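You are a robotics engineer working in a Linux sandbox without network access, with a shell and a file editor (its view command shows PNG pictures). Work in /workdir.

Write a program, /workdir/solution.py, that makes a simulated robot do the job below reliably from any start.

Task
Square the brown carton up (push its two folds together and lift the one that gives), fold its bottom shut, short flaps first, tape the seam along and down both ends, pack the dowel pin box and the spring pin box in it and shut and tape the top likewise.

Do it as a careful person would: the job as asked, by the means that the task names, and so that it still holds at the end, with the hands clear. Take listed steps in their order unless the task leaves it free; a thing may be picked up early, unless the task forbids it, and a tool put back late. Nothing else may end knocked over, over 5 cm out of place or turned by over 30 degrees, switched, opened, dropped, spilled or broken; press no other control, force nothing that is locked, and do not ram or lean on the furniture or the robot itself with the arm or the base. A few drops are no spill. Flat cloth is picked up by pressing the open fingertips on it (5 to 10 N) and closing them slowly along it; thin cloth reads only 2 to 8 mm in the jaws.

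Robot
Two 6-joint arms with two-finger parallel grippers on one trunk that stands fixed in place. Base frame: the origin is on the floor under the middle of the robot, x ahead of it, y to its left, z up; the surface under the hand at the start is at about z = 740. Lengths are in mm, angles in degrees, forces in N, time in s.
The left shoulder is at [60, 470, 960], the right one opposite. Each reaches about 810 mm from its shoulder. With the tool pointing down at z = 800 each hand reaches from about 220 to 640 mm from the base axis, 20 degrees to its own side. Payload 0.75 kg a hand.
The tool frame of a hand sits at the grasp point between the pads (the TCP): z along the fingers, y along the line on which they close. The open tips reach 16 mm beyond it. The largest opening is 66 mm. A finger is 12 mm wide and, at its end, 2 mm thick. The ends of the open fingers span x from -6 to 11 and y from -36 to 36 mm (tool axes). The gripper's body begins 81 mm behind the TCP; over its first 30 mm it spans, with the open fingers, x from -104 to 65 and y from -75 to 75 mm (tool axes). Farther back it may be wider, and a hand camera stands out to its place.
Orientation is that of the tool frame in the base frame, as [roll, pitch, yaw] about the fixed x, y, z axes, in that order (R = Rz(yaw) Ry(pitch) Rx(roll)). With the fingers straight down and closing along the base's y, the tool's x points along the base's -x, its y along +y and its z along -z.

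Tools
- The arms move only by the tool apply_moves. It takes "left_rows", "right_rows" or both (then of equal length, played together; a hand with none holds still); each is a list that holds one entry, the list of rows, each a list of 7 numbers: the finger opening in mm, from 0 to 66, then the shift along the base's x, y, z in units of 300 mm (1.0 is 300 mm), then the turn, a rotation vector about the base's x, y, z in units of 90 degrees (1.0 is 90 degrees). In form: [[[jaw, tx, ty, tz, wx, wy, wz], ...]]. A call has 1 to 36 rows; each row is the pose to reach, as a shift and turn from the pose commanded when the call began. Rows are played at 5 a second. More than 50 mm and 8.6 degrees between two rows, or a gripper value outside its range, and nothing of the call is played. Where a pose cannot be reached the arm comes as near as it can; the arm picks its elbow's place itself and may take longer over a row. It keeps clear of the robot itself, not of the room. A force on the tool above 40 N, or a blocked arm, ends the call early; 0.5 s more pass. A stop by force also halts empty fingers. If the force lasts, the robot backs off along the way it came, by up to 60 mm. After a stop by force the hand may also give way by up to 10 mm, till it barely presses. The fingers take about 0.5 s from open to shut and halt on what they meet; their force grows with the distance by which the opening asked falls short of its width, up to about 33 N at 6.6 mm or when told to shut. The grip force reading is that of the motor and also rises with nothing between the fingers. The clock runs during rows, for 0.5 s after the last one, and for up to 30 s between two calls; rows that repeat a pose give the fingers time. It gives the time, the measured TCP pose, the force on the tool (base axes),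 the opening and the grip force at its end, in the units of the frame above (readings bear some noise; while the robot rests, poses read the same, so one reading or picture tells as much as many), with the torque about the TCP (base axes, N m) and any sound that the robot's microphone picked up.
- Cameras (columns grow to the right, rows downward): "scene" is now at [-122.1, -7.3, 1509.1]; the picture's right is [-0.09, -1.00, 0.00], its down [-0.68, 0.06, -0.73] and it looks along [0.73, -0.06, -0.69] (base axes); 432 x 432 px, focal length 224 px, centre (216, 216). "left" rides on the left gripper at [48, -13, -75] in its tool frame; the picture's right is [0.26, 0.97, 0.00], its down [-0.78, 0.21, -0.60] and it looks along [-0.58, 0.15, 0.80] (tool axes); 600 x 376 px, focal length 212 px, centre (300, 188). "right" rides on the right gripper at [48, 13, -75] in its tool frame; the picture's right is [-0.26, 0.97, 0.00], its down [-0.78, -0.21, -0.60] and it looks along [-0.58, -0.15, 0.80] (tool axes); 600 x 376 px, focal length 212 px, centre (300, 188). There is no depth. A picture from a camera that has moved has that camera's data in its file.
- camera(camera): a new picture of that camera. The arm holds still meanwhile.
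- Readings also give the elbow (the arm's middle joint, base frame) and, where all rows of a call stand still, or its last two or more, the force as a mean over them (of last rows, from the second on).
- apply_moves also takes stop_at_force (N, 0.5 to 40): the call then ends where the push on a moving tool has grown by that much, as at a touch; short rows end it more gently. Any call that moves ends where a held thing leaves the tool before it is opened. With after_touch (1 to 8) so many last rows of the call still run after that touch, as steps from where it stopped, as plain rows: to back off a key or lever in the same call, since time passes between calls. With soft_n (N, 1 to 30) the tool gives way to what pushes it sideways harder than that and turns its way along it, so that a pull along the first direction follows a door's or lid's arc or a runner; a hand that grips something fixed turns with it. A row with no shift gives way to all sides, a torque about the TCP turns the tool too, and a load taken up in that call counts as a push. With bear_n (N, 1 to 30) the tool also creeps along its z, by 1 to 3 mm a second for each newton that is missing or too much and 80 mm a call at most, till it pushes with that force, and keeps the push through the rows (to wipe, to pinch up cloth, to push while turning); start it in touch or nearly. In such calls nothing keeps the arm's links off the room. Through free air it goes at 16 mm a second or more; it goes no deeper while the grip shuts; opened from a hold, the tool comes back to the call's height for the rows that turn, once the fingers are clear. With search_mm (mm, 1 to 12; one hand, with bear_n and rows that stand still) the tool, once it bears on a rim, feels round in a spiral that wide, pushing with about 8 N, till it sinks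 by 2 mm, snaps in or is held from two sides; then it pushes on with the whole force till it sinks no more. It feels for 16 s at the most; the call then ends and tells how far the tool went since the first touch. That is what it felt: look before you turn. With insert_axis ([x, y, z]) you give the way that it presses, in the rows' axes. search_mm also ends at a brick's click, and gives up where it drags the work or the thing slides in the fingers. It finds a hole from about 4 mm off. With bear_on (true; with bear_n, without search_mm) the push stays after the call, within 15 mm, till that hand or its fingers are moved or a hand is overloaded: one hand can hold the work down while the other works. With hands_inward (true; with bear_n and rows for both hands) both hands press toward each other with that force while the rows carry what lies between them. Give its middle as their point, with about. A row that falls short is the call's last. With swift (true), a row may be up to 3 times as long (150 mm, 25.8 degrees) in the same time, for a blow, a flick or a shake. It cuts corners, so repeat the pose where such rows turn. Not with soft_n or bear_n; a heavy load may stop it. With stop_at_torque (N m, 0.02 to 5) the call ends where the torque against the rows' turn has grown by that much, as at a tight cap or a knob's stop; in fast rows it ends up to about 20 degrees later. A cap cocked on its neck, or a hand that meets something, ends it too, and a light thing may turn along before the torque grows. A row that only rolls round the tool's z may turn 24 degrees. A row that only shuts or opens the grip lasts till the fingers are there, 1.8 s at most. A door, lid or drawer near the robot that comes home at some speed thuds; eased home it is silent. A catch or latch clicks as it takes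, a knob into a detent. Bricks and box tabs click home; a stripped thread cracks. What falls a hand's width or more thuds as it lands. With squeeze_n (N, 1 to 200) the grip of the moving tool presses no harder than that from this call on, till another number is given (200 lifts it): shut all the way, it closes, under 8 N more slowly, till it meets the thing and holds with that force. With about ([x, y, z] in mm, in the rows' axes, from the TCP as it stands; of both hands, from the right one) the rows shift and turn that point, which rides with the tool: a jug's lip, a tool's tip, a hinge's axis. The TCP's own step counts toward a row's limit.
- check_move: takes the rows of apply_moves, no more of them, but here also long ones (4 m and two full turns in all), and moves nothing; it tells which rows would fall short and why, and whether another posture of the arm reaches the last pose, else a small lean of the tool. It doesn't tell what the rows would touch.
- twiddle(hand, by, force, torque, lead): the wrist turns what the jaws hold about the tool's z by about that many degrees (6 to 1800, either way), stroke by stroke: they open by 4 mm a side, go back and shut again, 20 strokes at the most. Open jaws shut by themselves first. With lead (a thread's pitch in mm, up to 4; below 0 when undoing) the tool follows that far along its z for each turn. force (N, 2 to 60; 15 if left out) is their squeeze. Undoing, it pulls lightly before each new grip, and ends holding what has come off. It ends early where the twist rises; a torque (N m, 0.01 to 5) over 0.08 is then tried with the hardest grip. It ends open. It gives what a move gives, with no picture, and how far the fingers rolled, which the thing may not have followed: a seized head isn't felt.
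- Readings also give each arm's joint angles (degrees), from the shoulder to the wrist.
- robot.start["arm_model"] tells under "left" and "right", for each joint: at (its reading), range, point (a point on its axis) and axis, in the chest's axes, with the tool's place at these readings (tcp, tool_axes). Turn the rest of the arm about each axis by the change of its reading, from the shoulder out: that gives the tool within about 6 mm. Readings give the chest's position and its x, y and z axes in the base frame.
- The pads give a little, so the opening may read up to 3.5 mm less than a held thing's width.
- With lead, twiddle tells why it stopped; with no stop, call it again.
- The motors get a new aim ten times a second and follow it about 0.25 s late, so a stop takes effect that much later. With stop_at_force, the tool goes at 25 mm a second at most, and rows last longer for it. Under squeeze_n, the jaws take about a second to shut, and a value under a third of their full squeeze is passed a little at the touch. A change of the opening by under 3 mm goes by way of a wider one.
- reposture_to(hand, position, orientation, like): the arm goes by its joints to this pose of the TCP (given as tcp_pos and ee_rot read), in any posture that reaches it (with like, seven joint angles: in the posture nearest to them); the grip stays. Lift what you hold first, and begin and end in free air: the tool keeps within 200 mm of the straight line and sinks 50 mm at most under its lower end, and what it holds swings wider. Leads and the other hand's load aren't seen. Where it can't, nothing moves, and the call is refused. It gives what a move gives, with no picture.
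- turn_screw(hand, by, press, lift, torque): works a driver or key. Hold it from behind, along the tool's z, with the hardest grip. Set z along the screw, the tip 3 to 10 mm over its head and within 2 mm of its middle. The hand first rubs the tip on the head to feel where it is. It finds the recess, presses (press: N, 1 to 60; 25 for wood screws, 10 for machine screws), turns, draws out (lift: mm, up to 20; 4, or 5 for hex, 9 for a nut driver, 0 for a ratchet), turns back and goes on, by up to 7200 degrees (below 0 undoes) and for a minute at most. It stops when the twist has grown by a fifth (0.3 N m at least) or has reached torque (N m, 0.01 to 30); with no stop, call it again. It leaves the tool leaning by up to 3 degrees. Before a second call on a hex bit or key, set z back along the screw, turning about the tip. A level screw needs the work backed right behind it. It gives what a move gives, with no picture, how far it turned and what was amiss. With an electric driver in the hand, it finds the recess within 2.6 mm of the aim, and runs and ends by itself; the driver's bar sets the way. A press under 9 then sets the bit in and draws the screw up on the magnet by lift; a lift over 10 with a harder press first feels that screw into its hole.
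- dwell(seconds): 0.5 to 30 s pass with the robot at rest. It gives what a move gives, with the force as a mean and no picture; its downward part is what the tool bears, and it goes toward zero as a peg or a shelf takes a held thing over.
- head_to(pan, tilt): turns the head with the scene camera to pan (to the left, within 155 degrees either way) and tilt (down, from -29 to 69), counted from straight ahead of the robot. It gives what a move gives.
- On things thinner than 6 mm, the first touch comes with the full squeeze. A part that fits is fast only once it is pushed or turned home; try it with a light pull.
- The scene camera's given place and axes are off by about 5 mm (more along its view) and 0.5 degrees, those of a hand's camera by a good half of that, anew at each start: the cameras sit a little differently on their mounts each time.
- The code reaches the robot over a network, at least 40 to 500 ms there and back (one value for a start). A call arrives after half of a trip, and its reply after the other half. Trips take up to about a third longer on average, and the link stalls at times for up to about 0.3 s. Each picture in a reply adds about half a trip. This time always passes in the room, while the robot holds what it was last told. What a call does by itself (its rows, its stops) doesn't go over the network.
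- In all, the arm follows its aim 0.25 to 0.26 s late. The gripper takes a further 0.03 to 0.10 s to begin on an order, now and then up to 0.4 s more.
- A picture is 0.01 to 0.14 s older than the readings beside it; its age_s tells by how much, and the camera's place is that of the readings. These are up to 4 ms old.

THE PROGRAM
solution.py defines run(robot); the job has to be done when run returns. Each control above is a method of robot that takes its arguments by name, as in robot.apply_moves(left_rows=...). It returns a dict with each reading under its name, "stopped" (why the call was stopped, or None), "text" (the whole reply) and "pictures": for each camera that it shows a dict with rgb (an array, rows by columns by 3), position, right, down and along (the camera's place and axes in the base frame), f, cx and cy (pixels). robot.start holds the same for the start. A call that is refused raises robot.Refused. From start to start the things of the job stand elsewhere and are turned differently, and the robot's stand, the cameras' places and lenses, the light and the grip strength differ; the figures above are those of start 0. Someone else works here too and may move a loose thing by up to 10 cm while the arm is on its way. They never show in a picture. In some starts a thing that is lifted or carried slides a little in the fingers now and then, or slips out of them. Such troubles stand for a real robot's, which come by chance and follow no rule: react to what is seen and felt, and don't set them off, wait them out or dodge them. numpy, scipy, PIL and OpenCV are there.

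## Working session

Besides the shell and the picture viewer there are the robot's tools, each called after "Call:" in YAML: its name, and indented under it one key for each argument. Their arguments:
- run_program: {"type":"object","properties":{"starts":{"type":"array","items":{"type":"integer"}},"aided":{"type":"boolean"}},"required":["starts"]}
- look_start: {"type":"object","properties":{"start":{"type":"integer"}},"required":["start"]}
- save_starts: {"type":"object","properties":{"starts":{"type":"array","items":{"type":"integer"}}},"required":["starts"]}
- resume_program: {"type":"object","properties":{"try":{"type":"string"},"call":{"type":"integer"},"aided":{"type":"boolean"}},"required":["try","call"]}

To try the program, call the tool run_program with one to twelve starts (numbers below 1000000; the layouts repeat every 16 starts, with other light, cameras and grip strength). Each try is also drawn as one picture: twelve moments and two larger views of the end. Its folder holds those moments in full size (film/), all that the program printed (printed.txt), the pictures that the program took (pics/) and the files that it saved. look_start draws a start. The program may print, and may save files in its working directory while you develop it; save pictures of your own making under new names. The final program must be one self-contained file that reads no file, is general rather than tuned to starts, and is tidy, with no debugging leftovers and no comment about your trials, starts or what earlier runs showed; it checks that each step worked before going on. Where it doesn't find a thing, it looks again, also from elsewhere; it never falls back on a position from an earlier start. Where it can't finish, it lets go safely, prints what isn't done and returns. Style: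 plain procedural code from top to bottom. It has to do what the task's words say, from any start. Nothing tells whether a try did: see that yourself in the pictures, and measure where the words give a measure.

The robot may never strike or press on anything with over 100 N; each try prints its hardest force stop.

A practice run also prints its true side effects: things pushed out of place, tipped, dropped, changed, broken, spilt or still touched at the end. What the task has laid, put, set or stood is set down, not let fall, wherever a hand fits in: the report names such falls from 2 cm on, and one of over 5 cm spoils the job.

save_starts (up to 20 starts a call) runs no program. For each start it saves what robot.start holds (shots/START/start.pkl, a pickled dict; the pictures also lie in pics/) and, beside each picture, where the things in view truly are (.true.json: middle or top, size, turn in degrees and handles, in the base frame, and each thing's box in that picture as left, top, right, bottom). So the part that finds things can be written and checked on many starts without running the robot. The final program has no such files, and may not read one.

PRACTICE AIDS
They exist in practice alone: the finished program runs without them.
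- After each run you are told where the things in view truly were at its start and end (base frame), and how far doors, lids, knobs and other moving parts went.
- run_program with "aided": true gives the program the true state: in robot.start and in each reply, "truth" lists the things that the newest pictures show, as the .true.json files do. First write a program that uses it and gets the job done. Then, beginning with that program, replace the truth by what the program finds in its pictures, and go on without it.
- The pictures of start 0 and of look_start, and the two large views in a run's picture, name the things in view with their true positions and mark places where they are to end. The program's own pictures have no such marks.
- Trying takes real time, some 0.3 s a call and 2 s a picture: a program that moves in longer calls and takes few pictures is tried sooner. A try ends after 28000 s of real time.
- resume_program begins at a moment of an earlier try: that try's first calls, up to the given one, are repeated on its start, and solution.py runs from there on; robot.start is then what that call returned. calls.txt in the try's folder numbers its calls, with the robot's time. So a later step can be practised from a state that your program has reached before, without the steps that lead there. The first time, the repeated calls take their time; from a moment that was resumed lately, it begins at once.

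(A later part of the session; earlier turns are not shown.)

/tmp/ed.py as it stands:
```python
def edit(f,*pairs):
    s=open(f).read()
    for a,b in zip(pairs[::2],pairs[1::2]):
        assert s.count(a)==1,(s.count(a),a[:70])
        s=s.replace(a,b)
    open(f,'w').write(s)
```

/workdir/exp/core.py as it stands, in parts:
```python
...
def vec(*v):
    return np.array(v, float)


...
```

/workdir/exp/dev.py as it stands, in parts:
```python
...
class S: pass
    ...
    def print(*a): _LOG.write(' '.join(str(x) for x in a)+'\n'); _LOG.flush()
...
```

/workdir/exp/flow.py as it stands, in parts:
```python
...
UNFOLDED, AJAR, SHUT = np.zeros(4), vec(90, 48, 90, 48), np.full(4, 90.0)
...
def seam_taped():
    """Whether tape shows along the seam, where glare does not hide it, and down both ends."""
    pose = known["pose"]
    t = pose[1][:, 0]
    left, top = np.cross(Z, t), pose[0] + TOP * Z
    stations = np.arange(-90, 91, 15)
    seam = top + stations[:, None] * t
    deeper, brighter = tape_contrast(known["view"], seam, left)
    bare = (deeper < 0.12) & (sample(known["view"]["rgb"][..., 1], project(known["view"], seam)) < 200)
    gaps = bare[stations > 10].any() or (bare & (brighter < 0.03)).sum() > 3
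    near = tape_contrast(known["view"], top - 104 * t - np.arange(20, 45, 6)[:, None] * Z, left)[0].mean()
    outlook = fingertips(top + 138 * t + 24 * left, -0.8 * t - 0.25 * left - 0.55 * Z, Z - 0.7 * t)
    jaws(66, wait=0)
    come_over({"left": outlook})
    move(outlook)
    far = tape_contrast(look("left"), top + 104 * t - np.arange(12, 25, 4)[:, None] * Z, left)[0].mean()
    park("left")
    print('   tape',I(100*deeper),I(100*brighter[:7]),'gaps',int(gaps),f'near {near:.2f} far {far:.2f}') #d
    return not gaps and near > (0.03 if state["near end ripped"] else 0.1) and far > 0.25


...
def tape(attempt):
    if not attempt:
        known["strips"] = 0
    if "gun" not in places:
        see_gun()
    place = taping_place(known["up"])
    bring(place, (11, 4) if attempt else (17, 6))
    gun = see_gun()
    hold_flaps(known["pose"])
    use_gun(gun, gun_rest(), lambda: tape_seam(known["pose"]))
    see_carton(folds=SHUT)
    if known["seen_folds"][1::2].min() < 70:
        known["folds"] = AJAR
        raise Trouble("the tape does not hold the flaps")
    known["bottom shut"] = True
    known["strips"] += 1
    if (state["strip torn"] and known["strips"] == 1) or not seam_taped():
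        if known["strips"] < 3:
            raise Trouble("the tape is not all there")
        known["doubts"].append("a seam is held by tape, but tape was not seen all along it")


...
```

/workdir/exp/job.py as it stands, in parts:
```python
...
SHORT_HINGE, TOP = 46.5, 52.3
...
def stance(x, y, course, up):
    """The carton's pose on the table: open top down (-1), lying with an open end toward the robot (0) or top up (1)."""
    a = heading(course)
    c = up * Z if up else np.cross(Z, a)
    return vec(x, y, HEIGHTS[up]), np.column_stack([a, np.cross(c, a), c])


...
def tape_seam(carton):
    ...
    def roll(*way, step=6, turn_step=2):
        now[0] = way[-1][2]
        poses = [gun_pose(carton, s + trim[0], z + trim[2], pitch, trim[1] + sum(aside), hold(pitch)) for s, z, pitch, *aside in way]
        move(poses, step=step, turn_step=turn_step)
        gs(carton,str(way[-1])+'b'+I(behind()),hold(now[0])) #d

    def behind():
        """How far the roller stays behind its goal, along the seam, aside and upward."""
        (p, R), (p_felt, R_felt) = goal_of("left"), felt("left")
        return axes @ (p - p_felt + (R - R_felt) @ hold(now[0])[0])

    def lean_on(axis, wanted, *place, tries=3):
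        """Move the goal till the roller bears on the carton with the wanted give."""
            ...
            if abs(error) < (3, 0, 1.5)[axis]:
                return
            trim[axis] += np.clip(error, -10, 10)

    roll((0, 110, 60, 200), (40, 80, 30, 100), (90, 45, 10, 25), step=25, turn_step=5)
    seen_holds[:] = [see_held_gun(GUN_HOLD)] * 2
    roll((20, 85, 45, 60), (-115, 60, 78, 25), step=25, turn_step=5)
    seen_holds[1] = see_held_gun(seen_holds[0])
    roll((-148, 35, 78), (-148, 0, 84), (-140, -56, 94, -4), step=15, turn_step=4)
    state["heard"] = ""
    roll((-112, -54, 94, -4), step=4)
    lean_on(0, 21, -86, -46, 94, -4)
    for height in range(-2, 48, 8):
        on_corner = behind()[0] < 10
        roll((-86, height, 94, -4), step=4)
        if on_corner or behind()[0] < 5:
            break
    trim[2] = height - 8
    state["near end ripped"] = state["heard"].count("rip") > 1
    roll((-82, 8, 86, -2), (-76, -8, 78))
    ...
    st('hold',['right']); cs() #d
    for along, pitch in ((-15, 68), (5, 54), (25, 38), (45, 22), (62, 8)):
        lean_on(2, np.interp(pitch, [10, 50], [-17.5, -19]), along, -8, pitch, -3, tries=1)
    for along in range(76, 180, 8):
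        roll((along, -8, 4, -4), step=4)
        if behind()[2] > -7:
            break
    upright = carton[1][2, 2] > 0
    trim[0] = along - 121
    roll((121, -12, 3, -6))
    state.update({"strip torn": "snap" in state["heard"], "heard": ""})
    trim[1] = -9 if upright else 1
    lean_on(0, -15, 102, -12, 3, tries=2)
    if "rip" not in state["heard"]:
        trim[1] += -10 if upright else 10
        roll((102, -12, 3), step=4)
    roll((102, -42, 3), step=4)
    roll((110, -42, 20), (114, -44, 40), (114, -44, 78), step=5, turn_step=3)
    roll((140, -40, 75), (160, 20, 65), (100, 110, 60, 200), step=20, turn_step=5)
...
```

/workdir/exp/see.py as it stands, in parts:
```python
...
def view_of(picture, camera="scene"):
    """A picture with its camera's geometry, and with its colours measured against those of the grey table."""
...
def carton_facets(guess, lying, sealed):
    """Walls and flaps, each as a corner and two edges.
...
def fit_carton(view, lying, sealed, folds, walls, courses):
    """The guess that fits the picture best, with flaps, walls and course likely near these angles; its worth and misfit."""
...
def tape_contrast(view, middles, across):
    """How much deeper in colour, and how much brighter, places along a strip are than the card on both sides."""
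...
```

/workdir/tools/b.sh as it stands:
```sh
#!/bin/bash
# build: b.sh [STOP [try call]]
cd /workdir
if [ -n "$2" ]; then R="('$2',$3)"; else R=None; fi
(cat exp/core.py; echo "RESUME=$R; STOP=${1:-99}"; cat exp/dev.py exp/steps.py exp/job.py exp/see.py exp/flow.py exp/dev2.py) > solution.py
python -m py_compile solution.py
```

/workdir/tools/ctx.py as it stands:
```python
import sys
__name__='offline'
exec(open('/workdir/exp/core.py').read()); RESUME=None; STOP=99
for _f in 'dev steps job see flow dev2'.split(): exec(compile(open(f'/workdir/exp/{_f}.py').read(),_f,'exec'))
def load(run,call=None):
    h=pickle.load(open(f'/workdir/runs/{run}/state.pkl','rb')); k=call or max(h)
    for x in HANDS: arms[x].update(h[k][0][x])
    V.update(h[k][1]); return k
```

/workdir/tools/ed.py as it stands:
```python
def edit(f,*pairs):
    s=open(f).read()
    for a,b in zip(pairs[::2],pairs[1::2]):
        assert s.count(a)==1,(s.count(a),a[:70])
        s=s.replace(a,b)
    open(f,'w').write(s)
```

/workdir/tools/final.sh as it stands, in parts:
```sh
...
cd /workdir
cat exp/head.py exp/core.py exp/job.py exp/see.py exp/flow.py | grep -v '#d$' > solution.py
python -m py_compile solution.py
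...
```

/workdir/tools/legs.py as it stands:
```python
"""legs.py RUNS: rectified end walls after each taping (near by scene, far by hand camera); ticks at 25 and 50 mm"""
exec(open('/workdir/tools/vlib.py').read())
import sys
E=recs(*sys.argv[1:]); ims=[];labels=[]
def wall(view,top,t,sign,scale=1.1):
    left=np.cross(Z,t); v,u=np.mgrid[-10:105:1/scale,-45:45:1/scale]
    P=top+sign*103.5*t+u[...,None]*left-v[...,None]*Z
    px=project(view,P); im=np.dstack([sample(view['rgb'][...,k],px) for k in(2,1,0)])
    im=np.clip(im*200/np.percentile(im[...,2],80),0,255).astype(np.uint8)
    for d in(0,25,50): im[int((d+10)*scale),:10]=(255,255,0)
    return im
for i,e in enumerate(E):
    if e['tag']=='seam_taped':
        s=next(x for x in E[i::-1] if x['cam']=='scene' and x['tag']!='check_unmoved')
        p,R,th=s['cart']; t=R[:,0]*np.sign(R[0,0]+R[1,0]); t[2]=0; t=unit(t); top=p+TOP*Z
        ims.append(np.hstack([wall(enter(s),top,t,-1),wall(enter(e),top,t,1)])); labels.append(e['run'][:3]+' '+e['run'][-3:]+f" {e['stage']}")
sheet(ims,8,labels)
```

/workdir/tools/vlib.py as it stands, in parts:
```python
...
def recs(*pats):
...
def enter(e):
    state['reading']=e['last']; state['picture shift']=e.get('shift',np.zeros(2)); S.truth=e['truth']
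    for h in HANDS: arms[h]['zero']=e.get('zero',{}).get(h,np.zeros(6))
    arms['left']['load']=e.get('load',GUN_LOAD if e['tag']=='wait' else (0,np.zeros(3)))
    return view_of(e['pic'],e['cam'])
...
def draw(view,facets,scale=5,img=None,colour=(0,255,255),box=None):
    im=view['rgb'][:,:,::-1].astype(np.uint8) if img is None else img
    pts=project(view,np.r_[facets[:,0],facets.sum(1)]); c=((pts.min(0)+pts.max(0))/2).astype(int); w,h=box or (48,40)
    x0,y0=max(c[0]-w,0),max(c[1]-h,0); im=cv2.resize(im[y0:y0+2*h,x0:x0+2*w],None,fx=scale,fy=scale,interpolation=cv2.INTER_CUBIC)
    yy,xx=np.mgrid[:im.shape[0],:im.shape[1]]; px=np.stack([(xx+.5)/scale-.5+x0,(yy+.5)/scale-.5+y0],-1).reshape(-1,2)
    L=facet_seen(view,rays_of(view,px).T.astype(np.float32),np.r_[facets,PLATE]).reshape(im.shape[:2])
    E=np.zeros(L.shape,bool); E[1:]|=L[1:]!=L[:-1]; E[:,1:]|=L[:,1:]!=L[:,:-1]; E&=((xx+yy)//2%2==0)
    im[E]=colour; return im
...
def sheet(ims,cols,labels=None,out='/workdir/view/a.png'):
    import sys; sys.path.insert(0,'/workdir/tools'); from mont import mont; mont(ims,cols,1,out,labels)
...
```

View /workdir/view/a.png

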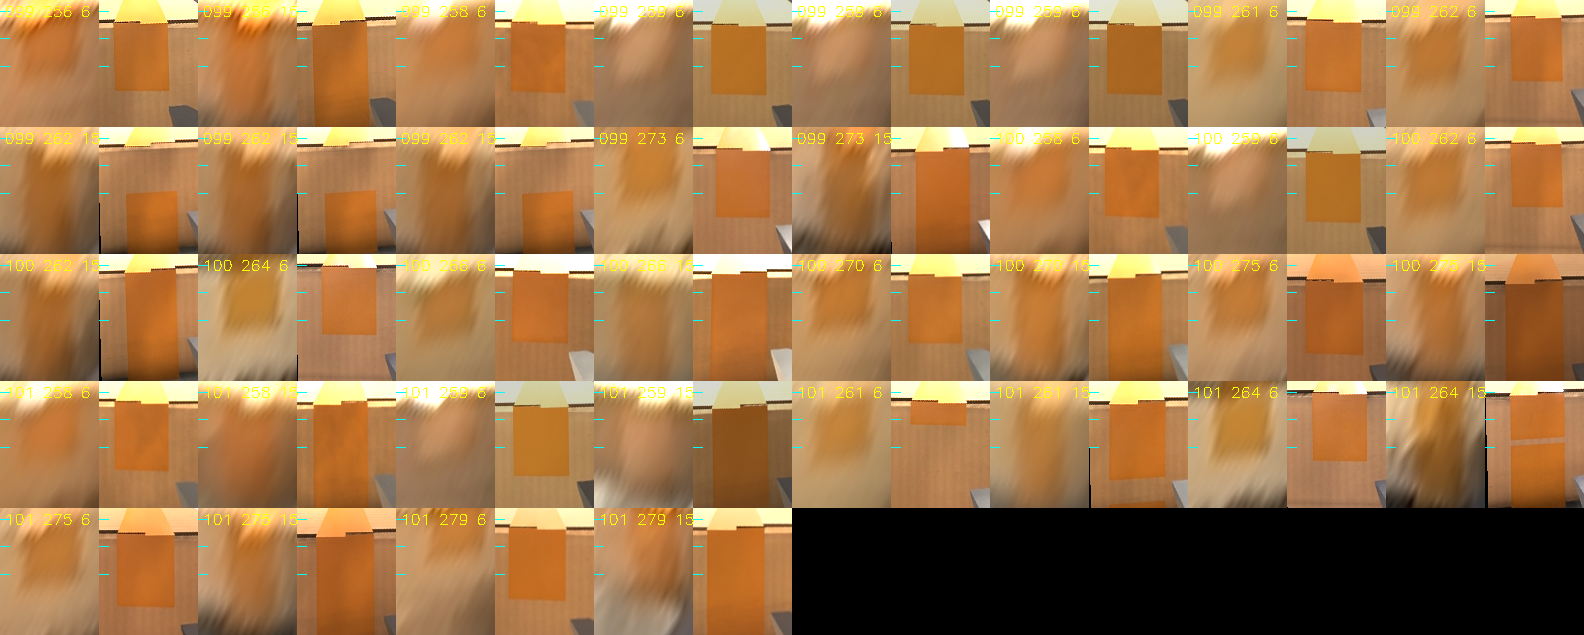

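```bash
cd /workdir; for r in 261 264; do awk '/^==/{s=$2} (s==6||s==15)' runs/101_start$r/log.txt | grep -E '^\[[0-9]+\] \((62|[7-9][0-9]|1[0-7][0-9]), -[0-9]+, [0-9]{1,2}[,)]|~|tape|hold' | cut -c1-125 | awk '/\(62, -8/{p=1} p{print} /tape/{p=0}' | grep -v '^   hold'; echo; done
```

```text
[268] (62, -8, 8, -3)b(3,1,-16) felt(59,-4,1) true(48,-4,13) al4 gz(-8,3)
   ~rip
[269] (76, -8, 4, -4)b(2,2,-16) felt(74,-6,0) true(63,-4,13) al-0 gz(-7,3)
   ~rip
[270] (84, -8, 4, -4)b(2,1,-16) felt(82,-5,-1) true(71,-2,12) al-0 gz(-7,3)
[271] (92, -8, 4, -4)b(2,1,-16) felt(90,-5,-1) true(78,-3,12) al-0 gz(-7,3)
[272] (100, -8, 4, -4)b(2,2,-15) felt(98,-6,-2) true(87,-5,12) al-1 gz(-7,3)
   ~rip
[273] (108, -8, 4, -4)b(-1,2,-14) felt(109,-6,-3) true(97,-5,12) al-1 gz(-7,3)
[274] (116, -8, 4, -4)b(1,2,-14) felt(115,-6,-3) true(103,-4,12) al-1 gz(-7,3)
[275] (124, -8, 4, -4)b(-1,2,-7) felt(125,-6,-10) true(113,-5,4) al0 gz(-7,2)
[276] (121, -12, 3, -6)b(-3,4,-9) felt(127,-10,-12) true(115,-8,0) al-0 gz(-7,2)
[277] (102, -12, 3)b(-18,9,-12) felt(123,-8,-9) true(113,-6,5) al-1 gz(-9,3)
[278] (102, -12, 3)b(-13,8,-15) felt(118,3,-6) true(110,0,7) al-1 gz(-8,2)
[279] (102, -42, 3)b(-15,10,-24) felt(120,1,-26) true(113,0,1) al-7 gz(-8,5)
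   ~rip, snap
[281] (114, -44, 78)b(-13,9,-12) felt(130,2,-41) true(130,18,-40) al79 gz(0,5)
   tape (23,28,34,39,42,46,49,52,53,55,58,60,68) (-4,-8,-9,-12,-12,-12,-12) gaps 0 near 0.55 far 0.56
[659] (62, -8, 8, -3)b(1,4,-17) felt(61,-7,-3) true(53,3,13) al4 gz(-6,3)
   ~rip
[660] (76, -8, 4, -4)b(1,1,-16) felt(75,-5,-4) true(67,4,13) al-1 gz(-6,3)
   ~rip
[661] (84, -8, 4, -4)b(2,2,-15) felt(82,-6,-4) true(74,2,11) al-0 gz(-6,3)
[662] (92, -8, 4, -4)b(2,3,-16) felt(90,-7,-4) true(82,2,13) al-1 gz(-6,3)
   ~rip
[663] (100, -8, 4, -4)b(2,2,-15) felt(98,-6,-4) true(90,0,12) al-1 gz(-7,3)
[664] (108, -8, 4, -4)b(1,3,-15) felt(107,-7,-5) true(99,2,12) al-1 gz(-6,3)
[665] (116, -8, 4, -4)b(-2,1,-9) felt(118,-5,-11) true(110,3,5) al1 gz(-6,2)
[666] (124, -8, 4, -4)b(0,-1,-2) felt(124,-3,-18) true(117,2,-11) al4 gz(-7,2)
[667] (121, -12, 3, -6)b(0,-1,-2) felt(124,-5,-22) true(118,0,-14) al3 gz(-7,2)
   ~rip
[668] (102, -12, 3)b(-18,7,0) felt(123,-16,-24) true(117,-4,-19) al5 gz(-7,1)
   ~rip, rip
[669] (102, -42, 3)b(-17,8,-3) felt(122,-17,-50) true(116,-4,-44) al4 gz(-7,1)
   ~snap, rip, snap
[671] (114, -44, 78)b(-15,10,-12) felt(132,-19,-44) true(132,-7,-40) al80 gz(-1,0)
   tape (26,32,36,40,45,50,54,57,60,61,62,62,67) (-6,-8,-9,-10,-11,-12,-13) gaps 0 near 0.56 far 0.69

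[265] (62, -8, 8, -3)b(3,3,-16) felt(59,-6,2) true(51,1,13) al3 gz(-6,3)
   ~rip
[266] (76, -8, 4, -4)b(1,2,-16) felt(75,-6,1) true(68,2,13) al-1 gz(-6,3)
   ~rip
[267] (84, -8, 4, -4)b(1,2,-16) felt(83,-6,1) true(76,-1,12) al-1 gz(-7,3)
[268] (92, -8, 4, -4)b(2,1,-15) felt(90,-5,1) true(82,1,13) al-1 gz(-6,3)
   ~rip
[269] (100, -8, 4, -4)b(2,1,-15) felt(98,-5,1) true(91,3,12) al-1 gz(-6,3)
[270] (108, -8, 4, -4)b(1,1,-15) felt(107,-5,0) true(98,2,14) al-1 gz(-6,3)
[271] (116, -8, 4, -4)b(-2,1,-10) felt(118,-5,-5) true(111,1,6) al0 gz(-7,3)
[272] (124, -8, 4, -4)b(0,0,-4) felt(124,-4,-11) true(117,3,0) al1 gz(-6,3)
[273] (121, -12, 3, -6)b(-1,-1,-1) felt(125,-5,-17) true(118,1,-8) al1 gz(-7,2)
   ~rip
[274] (102, -12, 3)b(-16,4,-1) felt(121,-3,-18) true(117,0,-11) al2 gz(-8,2)
   ~rip
[275] (102, -42, 3)b(-15,6,-4) felt(120,-5,-45) true(118,-2,-40) al3 gz(-8,2)
   ~rip, snap
[277] (114, -44, 78)b(-14,8,-10) felt(131,-7,-41) true(134,-2,-45) al79 gz(1,0)
   tape (76,72,72,68,67,66,66,64,64,63,63,62,68) (-20,-18,-17,-15,-14,-15,-14) gaps 0 near 0.77 far 0.54
[633] (62, -8, 8, -3)b(2,3,-17) felt(60,-6,-2) true(53,4,13) al3 gz(-6,3)
[634] (76, -8, 4, -4)b(1,2,-16) felt(75,-6,-3) true(69,4,12) al-1 gz(-6,3)
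   ~rip
[635] (84, -8, 4, -4)b(1,2,-16) felt(83,-6,-3) true(77,6,12) al-1 gz(-5,3)
[636] (92, -8, 4, -4)b(2,2,-15) felt(90,-6,-3) true(85,4,12) al-1 gz(-6,3)
   ~rip
[637] (100, -8, 4, -4)b(2,1,-15) felt(98,-5,-3) true(92,5,12) al-1 gz(-6,3)
[638] (108, -8, 4, -4)b(0,2,-15) felt(108,-6,-4) true(102,5,12) al-1 gz(-6,3)
[639] (116, -8, 4, -4)b(-1,1,-7) felt(117,-5,-12) true(111,5,3) al1 gz(-6,2)
[640] (121, -12, 3, -6)b(-4,3,-7) felt(120,-9,-15) true(114,3,1) al-1 gz(-6,2)
   ~rip
[641] (102, -12, 3)b(-19,8,-14) felt(116,-17,-8) true(111,1,4) al-0 gz(-6,2)
[642] (102, -12, 3)b(-15,7,-14) felt(116,-16,-9) true(110,5,6) al-1 gz(-5,3)
[643] (102, -42, 3)b(-15,8,-25) felt(116,-17,-28) true(111,4,3) al-7 gz(-4,3)
   ~rip, snap
[645] (114, -44, 78)b(-17,10,-13) felt(130,-19,-42) true(134,10,-39) al80 gz(-1,5)
   tape (76,73,70,69,70,68,67,67,66,66,64,63,68) (-17,-16,-17,-15,-18,-17,-17) gaps 0 near 0.79 far 0.70
```

```bash
cd /workdir; for d in runs/099* runs/100* runs/101*; do awk -v n=${d:5:3}_${d: -3} '/^==/{s=$2} /\(-112, -54/{if(l)print l; l=n" "s} /\(-112, -54|\(-86, -46/{match($0,/b\([^)]*\)/); b=substr($0,RSTART,RLENGTH); match($0,/true\([^)]*\)/); l=l" "b substr($0,RSTART+4,RLENGTH-4); p=1} /\(-86, -2,/{p=0} /~rip/&&p{l=l" R"} /\(121, -12, 3|\(102, -42/{match($0,/b\([^)]*\)/); l=l" |"substr($0,RSTART,RLENGTH)} END{print l}' $d/log.txt; done | cut -c1-200
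```

```text
099_256 6 b(6,-3,1)(-116,5,-52) R b(20,-6,3)(-118,4,-48) R |b(-14,7,-1)
099_256 15 b(5,0,0)(-115,2,-46) R b(20,-4,1)(-116,1,-41) R |b(-14,5,-2)
099_258 6 b(7,-1,1)(-118,3,-48) R b(21,-6,3)(-116,4,-44) R |b(-14,6,-2)
099_259 6 b(2,0,2)(-119,10,-46) R b(20,-6,5)(-116,10,-43) R |b(-14,5,-4)
099_259 6 b(7,-1,2)(-118,-1,-50) R b(20,-5,3)(-118,5,-47) R |b(-14,6,-3)
099_259 6 b(8,-1,2)(-117,2,-48) R b(21,-6,4)(-117,7,-45) R |b(-14,6,-5)
099_261 6 b(5,-2,2)(-117,-3,-53) R b(22,-7,4)(-117,6,-49) R |b(-14,4,-4)
099_261 15 b(6,2,-3)(-118,6,-48) R b(21,-5,2)(-116,6,-46) R |b(-14,4,-3)
099_262 6 b(5,-1,2)(-117,7,-52) R b(18,-5,2)(-119,6,-48) R |b(-14,6,-3)
099_262 15 b(2,0,1)(-116,5,-48) R b(19,-4,0)(-117,6,-42) R |b(-13,5,-4)
099_262 15 b(2,-2,-1)(-116,5,-46) R b(18,-5,0)(-116,6,-42) R |b(-14,7,-4)
099_262 15 b(2,2,0)(-117,6,-48) R b(18,-3,1)(-116,9,-43) R |b(-15,5,-5)
099_273 6 b(8,-2,4)(-117,-2,-54) R b(22,-6,4)(-116,6,-48) R |b(-16,7,-4)
099_273 15 b(9,-1,1)(-117,-1,-53) R b(22,-4,3)(-115,-2,-49) R |b(-14,4,-3)
099_273 15 b(5,0,2)(-117,-2,-48) R b(20,-6,3)(-117,4,-43) R |b(-14,4,-4)
100_258 6 b(5,-1,1)(-117,5,-48) R b(20,-6,3)(-118,7,-44) R |b(-2,-1,-1) |b(-16,8,-3)
100_259 6 b(6,0,2)(-118,3,-52) R b(19,-5,4)(-117,9,-48) R |b(-2,-1,-1) |b(-14,6,-2)
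100_261 6 b(6,-2,2)(-117,-1,-57) b(20,-6,4)(-117,1,-53) R |b(0,0,0) |b(0,0,0)
100_262 6 b(5,-1,2)(-117,5,-54) R b(20,-5,2)(-116,6,-48) R |b(-4,2,-4) |b(-14,6,-4)
100_262 15 b(2,1,-1)(-117,3,-47) R b(21,-4,1)(-117,5,-43) R |b(-3,1,-1) |b(-14,5,-3)
100_264 6 b(9,-3,2)(-117,7,-60) b(23,-8,4)(-116,8,-55) R |b(-2,1,-2) |b(-16,7,-5)
100_266 6 b(4,-1,1)(-116,1,-50) R b(21,-7,2)(-118,3,-45) R |b(-2,0,-1) |b(-14,6,-5)
100_266 15 b(6,0,0)(-116,-1,-44) R b(21,-5,1)(-116,7,-40) R |b(-1,-1,-1) |b(-17,6,-4)
100_270 6 b(8,-2,2)(-117,2,-51) R b(21,-6,2)(-117,0,-46) R |b(-2,0,-1) |b(-16,7,-3)
100_270 15 b(6,-1,0)(-116,-3,-46) R b(21,-4,1)(-115,4,-43) R |b(-1,0,-1) |b(-13,5,-2)
100_275 6 b(8,-1,2)(-118,-2,-49) R b(22,-6,4)(-116,0,-45) R |b(-2,0,-2) |b(-15,6,-6)
100_275 15 b(0,0,0)(-119,2,-66) b(0,0,0)(-116,1,-73) R b(25,4,-17)(-116,-1,-20) R b(21,5,-21)(-115,0,-16) |b(0,10,-26) |b(0,11,-24)
100_275 15 b(0,0,0)(-115,0,-66) R b(23,5,-14)(-116,-4,-22) R |b(-2,9,-24) |b(0,9,-24)
100_275 15 b(0,0,0)(-117,-1,-68) R b(22,8,-19)(-116,-8,-18) |b(-1,11,-26) |b(-1,11,-25)
100_275 15 b(4,0,4)(-116,2,-47) R b(21,-6,3)(-115,6,-40) R |b(-1,-2,-3) |b(-17,8,-3)
101_258 6 b(4,-2,1)(-117,2,-49) R b(19,-6,3)(-116,3,-44) R |b(-1,0,0) |b(-15,7,-3)
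101_258 15 b(7,-1,0)(-115,-3,-43) R b(22,-4,1)(-117,5,-40) R |b(-2,1,-2) |b(-15,4,-3)
101_259 6 b(5,-1,3)(-118,2,-49) R b(20,-6,3)(-119,5,-43) R |b(1,0,-1) |b(-13,5,-4)
101_259 15 b(2,0,3)(-117,7,-44) R b(19,-5,2)(-116,7,-37) R |b(0,-1,-2) |b(-17,8,-4)
101_261 6 b(7,-2,3)(-119,-2,-59) b(21,-7,4)(-116,0,-54) R |b(-3,4,-9) |b(-15,10,-24)
101_261 15 b(4,-1,2)(-115,2,-52) R b(20,-5,2)(-116,5,-46) R |b(0,-1,-2) |b(-17,8,-3)
101_264 6 b(8,-3,3)(-117,4,-61) b(22,-7,4)(-117,8,-56) R |b(-1,-1,-1) |b(-15,6,-4)
101_264 15 b(9,0,-2)(-116,1,-53) R b(23,-4,2)(-116,8,-51) R |b(-4,3,-7) |b(-15,8,-25)
101_275 6 b(7,-2,1)(-117,-3,-50) R b(22,-6,5)(-114,1,-46) R |b(-1,0,-1) |b(-11,5,-1)
101_275 15 b(4,-1,2)(-117,0,-47) R b(19,-4,3)(-116,2,-41) R |b(-2,1,-3) |b(-14,5,-3)
101_279 6 b(9,-3,2)(-117,-1,-53) R b(22,-6,4)(-116,2,-48) R |b(-1,0,-1) |b(-13,5,-3)
101_279 15 b(11,-1,1)(-115,-3,-52) R b(22,-4,2)(-114,-1,-49) R |b(-1,-1,-2) |b(-14,2,-4)
```

```bash
cd /workdir; cp exp/job.py exp/job_F.py; cp exp/flow.py exp/flow_F.py; cp exp/see.py exp/see_F.py; python - <<'EOF'
exec(open('/workdir/tools/ed.py').read())
edit('exp/job.py','''(-140, -56, 94, -4), step=15''','''(-140, -62, 94, -4), step=15''','''roll((-112, -54, 94, -4), step=4)
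    lean_on(0, 21, -86, -46, 94, -4)''','''roll((-112, -60, 94, -4), step=4)
    lean_on(0, 21, -86, -52, 94, -4)''',
'''    trim[0] = along - 121
    roll((121, -12, 3, -6))
''','''    for trim[0] in along - 121 + vec(0, 6, 12):
        roll((121, -12, 3, -6))
        if behind()[2] > -5:
            break
''')
edit('exp/flow.py','''np.arange(12, 25, 4)[:, None] * Z, left)[0].mean()''','''np.arange(16, 45, 4)[:, None] * Z, left)[0].min()''')
EOF
cat > /tmp/farchk.py <<'EOF'
exec(open('/workdir/tools/vlib.py').read())
import sys,builtins
E=recs(*sys.argv[1:])
for i,e in enumerate(E):
    if e['tag']=='seam_taped':
        L=open(f"/workdir/runs/{e['run']}/log.txt").read().splitlines()
        idx=[k for k,l in enumerate(L) if l.startswith('   tape')][sum(x['tag']=='seam_taped' and x['run']==e['run'] for x in E[:i])]
        fit=next(l for l in L[idx::-1] if l.startswith('   fit')); g=eval(fit.split()[1])
        pose=stance(*g[:3],-1 if e['stage']==6 else 1); t=pose[1][:,0]; top=pose[0]+TOP*Z
        d=tape_contrast(enter(e),top+104*t-np.arange(4,70,4)[:,None]*Z,np.cross(Z,t))[0]
        builtins.print(e['run'][:3],e['run'][-3:],f"{e['stage']:2}",' '.join(f'{100*x:3.0f}' for x in d))
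EOF
python /tmp/farchk.py 098 099 100 101
```

```text
098 256  6  61  25  87  56  59  62  63  65  66  68  69  71  71  68  67  67  69
098 257  6  23  33  34  58  57  57  59  60  61  62  62  64  64  64  65  67  67
098 257 15   8  13  14  49  85  75  75  75  78  80  78  82  79  78  74  73  72
098 260  6  54  55  52  50  55  59  59  61  61  63  63  65  66  66  69  22  -1
098 260 15  28  49  76  72  71  71  73  71  73  75  73  72  72  74  78  76  79
098 268  6  30   0  80  69  68  68  67  65  65  69  68  71  71  69  71  71  75
098 268 15  25  29  57  83  71  68  65  64  65  65  66  67  70  66  64  64  65
099 256  6  57  39  80  61  57  60  63  65  68  73  71  68  67  69  68  66  72
099 256 15  58  65  68  74  74  68  66  64  65  69  71  72  70  69  72  74  76
099 258  6  44  32  75  57  57  60  60  59  59  61  64  64  65  64  66  68  71
099 259  6  30  30  33 112  88  86  85  86  85  86  84  83  83  80  82  82  80
099 259  6  30  26  32 108  87  86  85  85  84  84  85  83  81  81  80  79  79
099 259  6  31  28  32  97  86  83  82  83  83  84  82  82  81  79  78  78  79
099 261  6  46  64  62  52  54  54  57  62  64  62  62  61  60  63  62  60  65
099 262  6  35  70  50  51  54  56  58  59  62  64  63  64  64  64  68  57   1
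099 262 15  45  49   8   7   4   2   3   2   1   1   1   2   2  70  76  78  77
099 262 15  41  74  -0   7   4   2   2   2   1   3   3   2   3  71  75  77  76
099 262 15  43  55   6   6   4   1   1   1   1   1   2   2   3  67  77  77  77
099 273  6   6   2  45  48  48  50  53  57  57  59  59  58  60  62  66  72  56
099 273 15  -8  -9  51  72  66  65  66  70  74  75  75  78  77  77  74  74  76
100 258  6  40  32  77  60  62  64  63  64  63  62  64  65  67  69  70  70  77
100 259  6  29  32   9 116  88  86  86  84  84  83  83  83  81  80  80  79  78
100 262  6   7  63  51  50  53  56  59  60  63  62  61  62  62  63  66  36   2
100 262 15  40  82  73  75  71  72  72  70  71  71  73  74  74  76  78  77  77
100 264  6  59  48  47  50  53  58  60  61  60  62  64  62  63  62  70  10   1
100 266  6  24  16  72  54  52  51  53  53  54  56  55  55  55  57  55  54  59
100 266 15  24  27  62  75  55  51  49  47  44  44  47  45  44  42  43  42  41
100 270  6  46  46  71  61  59  61  61  59  60  62  64  62  64  62  61  63  47
100 270 15  36  41  71  86  69  66  64  66  64  63  65  66  65 102 103 104 107
100 275  6  46  48  32  73  64  62  63  65  66  64  66  64  66  66  69  70  70
100 275 15  50  49  49  49  89  71  68  67  68  69  69  70  71  69  70  71  69
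101 258  6  45  28  70  59  60  61  64  64  61  63  65  67  68  69  70  71  75
101 258 15  36  39  34  73  69  68  70  68  67  66  65  65  66  66  66  66  64
101 259  6  29  31   0 118  89  88  85  84  84  84  82  83  82  81  80  80  80
101 259 15  30  32  32  56 110  77  77  75  73  71  70  70  67  66  65  64  63
101 261  6  45  68  60  52  53  58  67   3   3   3   2   2   4   4   1   1   1
101 261 15  39  44  38  87  74  75  74  72 103 107 107 107 103 103 105 108 108
101 264  6  54  50  47  53  55  59  61  62  63  61  62  65  65  65  73   9   2
101 264 15  46  72  67  70  72  74  76  76  75  75  75   1  74  80  78  79  81
101 275  6  43  49  51  72  65  63  61  63  66  63  67  63  65  67  69  71  71
101 275 15  47  47  45  49  78  70  70  68  68  69  70  70  71  70  70  70  71
101 279  6  27  81  72  71  73  75  73  74  75  75  74  77  75  76  77  55   0
101 279 15  26  50  83  79  78  77  76  75  75  74  76  75  76  75  73  73  73
```

```bash
cd /workdir; ls runs/102_start284/pics | grep png | tr '\n' ' ' | cut -c1-900; echo; grep -n -i "stop\|snap\|rip" runs/102_start284/calls.txt | head
```

```text
000_left.png 000_right.png 000_scene.png 008_scene.png 009_scene.png 010_scene.png 020_scene.png 030_scene.png 031_scene.png 038_scene.png 042_scene.png 046_scene.png 050_scene.png 059_scene.png 063_scene.png 067_scene.png 071_scene.png 074_scene.png 075_scene.png 076_scene.png 083_scene.png 124_scene.png 129_scene.png 147_scene.png 148_scene.png 153_scene.png 177_scene.png 182_scene.png 201_scene.png 206_scene.png 227_scene.png 228_scene.png 233_scene.png 250_left.png 259_scene.png 261_scene.png 313_scene.png 314_scene.png 319_scene.png 324_scene.png 339_scene.png 344_scene.png 359_scene.png 360_scene.png 365_scene.png 381_left.png 390_scene.png 392_scene.png 443_scene.png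 444_scene.png 449_left.png 456_scene.png 475_scene.png 480_scene.png 505_scene.png 506_scene.png 510_scene.png 526_scene.png 527_scene.png 532_scene.png 540_scene.png 545_scene.png 554_scene.png 555_scene.png 556_scen
```

```bash
cd /workdir; sed -i 's/np.arange(16, 45, 4)/np.arange(24, 45, 4)/' exp/flow.py; python - <<'EOF'
from PIL import Image,ImageDraw
ns=[227,259,261,313,319,324,339,344,359,392]
S=Image.new('RGB',(1500,600))
for i,n in enumerate(ns):
    im=Image.open(f'/workdir/runs/102_start284/pics/{n}_scene.png').crop((140,130,290,280)).resize((300,300),Image.BICUBIC); ImageDraw.Draw(im).text((3,3),str(n)); S.paste(im,(300*(i%5),300*(i//5)))
S.save('/workdir/view/a.png')
EOF
sed -n '245,300p' runs/102_start284/calls.txt | tr '\n' ';' | sed 's/ s apply_moves//g'
```

```text
245 433.1;246 436.5;247 440.1;248 443.7;249 446.7;250 448.5;251 449.5;252 450.5;253 451.4;254 452.4;255 453.4;256 454.4;257 455.4;258 457.0;259 459.1;260 467.0;261 470.5;262 474.8;263 475.7;264 477.9;265 478.7;266 480.3;267 481.1;268 481.9 s reposture_to;269 487.3;270 490.5;271 491.3;272 494.9;273 495.8;274 497.4;275 499.1;276 500.7;277 502.3;278 502.4 s camera;279 503.1 s camera;280 506.2;281 507.6;282 508.4;283 509.1;284 509.2 s camera;285 512.2;286 513.8 s reposture_to;287 515.9 s reposture_to;288 518.9;289 519.0 s camera;290 520.7;291 521.5;292 523.0;293 523.8;294 524.6;295 525.4;296 526.6;297 527.4;298 528.2;299 529.1;300 530.7;
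```

View /workdir/view/a.png

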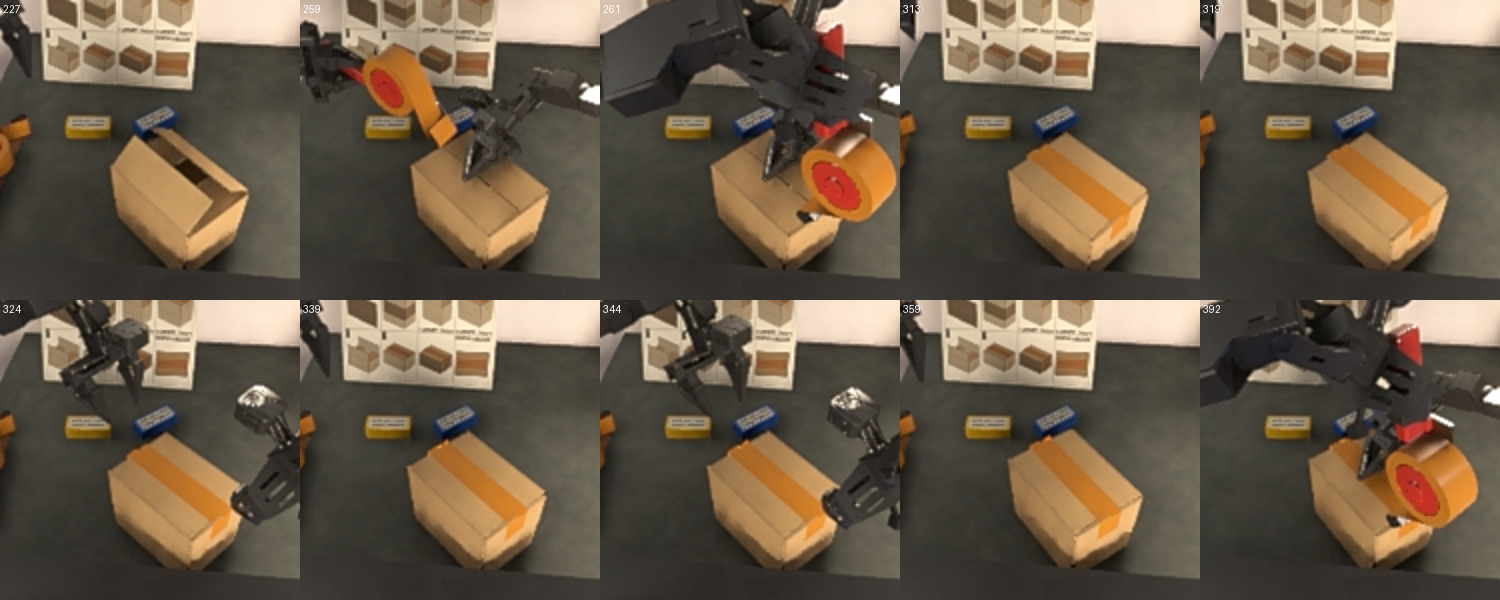

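```bash
cd /workdir; cat > /tmp/f284.py <<'EOF'
exec(open('/workdir/tools/vlib.py').read())
import json,builtins
from PIL import Image
def load(run,n,cam='scene'):
    j=json.load(open(f'/workdir/runs/{run}/pics/{n:03}_{cam}.json')); j['rgb']=np.array(Image.open(f'/workdir/runs/{run}/pics/{n:03}_{cam}.png').convert('RGB')); return view_of(j)
ims=[]
for n,folds in((313,SHUT),(314,SHUT),(319,AJAR),(339,AJAR),(443,SHUT)):
    v=load('102_start284',n); g,w,m=fit_carton(v,False,False,folds,(90,),(43,)); builtins.print(n,I(g),round(w),round(m,2))
    ims.append(draw(v,carton_facets(g,False,False),4))
sheet(ims,4)
EOF
python /tmp/f284.py; for d in runs/099* runs/100* runs/101*; do grep -B8 '^   tape' $d/log.txt | grep '   fit' | cut -c7-70; done | awk '{print $1}' | tr '\n' ' '
```

```text
313 (307,-2,51,87,89,85,86,68) 3345 0.0
314 (306,-3,51,87,91,85,86,68) 3347 0.0
319 (306,-2,51,87,87,58,89,33) 3348 0.01
339 (309,2,47,87,84,53,87,32) 3322 0.01
443 (309,8,45,88,90,82,91,89) 3263 0.0
(317,-7,49,88,89,87,93,93) (334,-7,46,94,90,91,91,95) (306,3,50,88,91,83,92,92) (312,-5,49,90,91,85,91,93) (303,6,49,90,91,86,93,93) (306,17,51,90,91,85,92,93) (308,7,49,88,91,86,90,93) (304,4,50,88,91,85,90,92) (314,11,45,92,89,86,92,92) (315,10,45,93,91,88,91,95) (316,8,46,93,89,88,92,94) (313,1,49,88,89,85,90,91) (325,3,45,93,93,83,89,92) (309,7,47,87,92,83,90,92) (312,-2,48,90,91,86,92,93) (308,0,50,88,89,86,91,92) (313,8,45,93,91,84,92,92) (310,5,49,88,90,84,91,92) (312,-2,49,89,89,87,92,93) (339,-8,45,94,91,90,90,95) (308,6,47,88,90,85,91,90) (325,3,44,94,90,84,90,91) (310,0,48,87,90,86,91,93) (349,-10,47,93,89,93,91,88) (307,9,47,88,94,84,89,93) (328,5,43,94,91,95,90,88) (313,-4,47,89,92,86,92,92) (322,14,49,94,91,85,91,91) (308,6,49,87,91,85,90,92) (322,10,49,93,90,83,90,91) (308,4,49,88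,91,83,90,91) (313,16,43,93,93,83,92,91) (312,-1,49,88,91,86,91,92) (322,13,50,93,91,87,89,90) (316,3,46,88,91,83,90,90) (329,5,43,92,93,85,90,91) 
```

View /workdir/view/a.png

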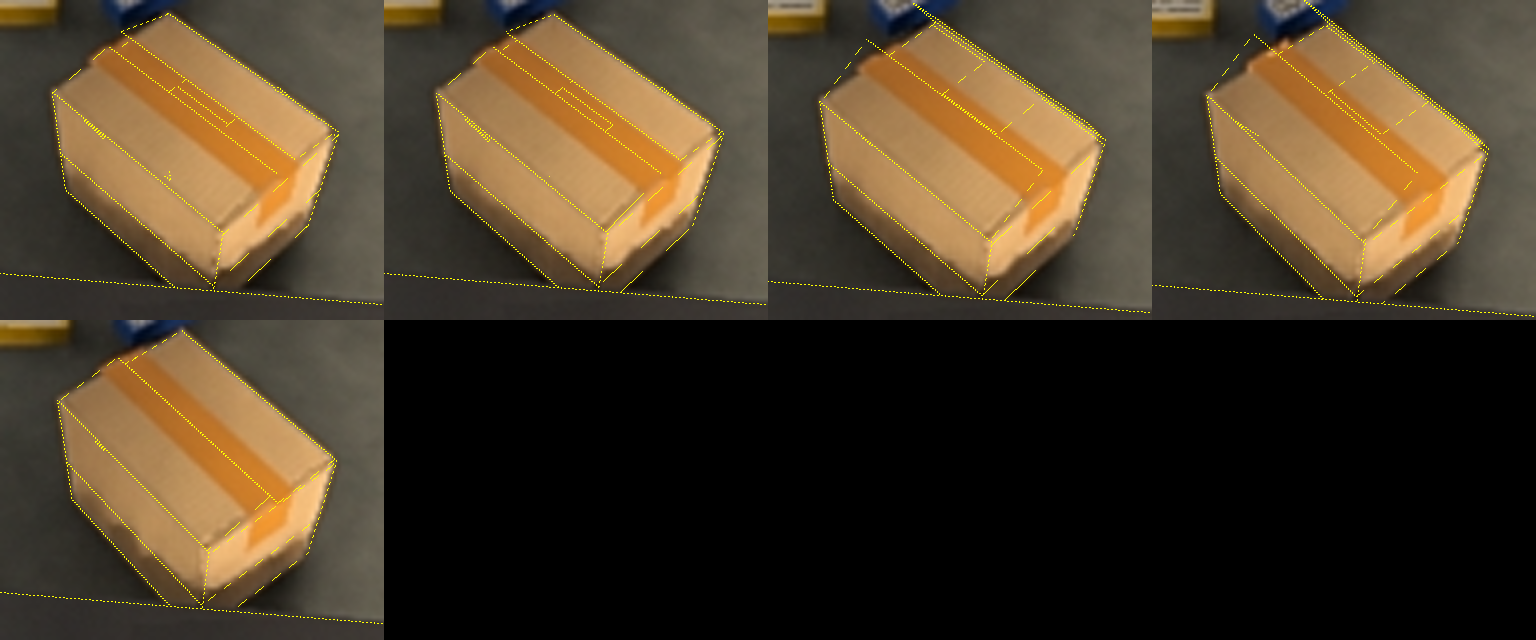

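```bash
cd /workdir; sed -i 's/known\["seen_folds"\]\[1::2\].min() < 70/known["seen_folds"][1::2].min() < 60/' exp/flow.py; tools/b.sh
```

```text
(no output)
```

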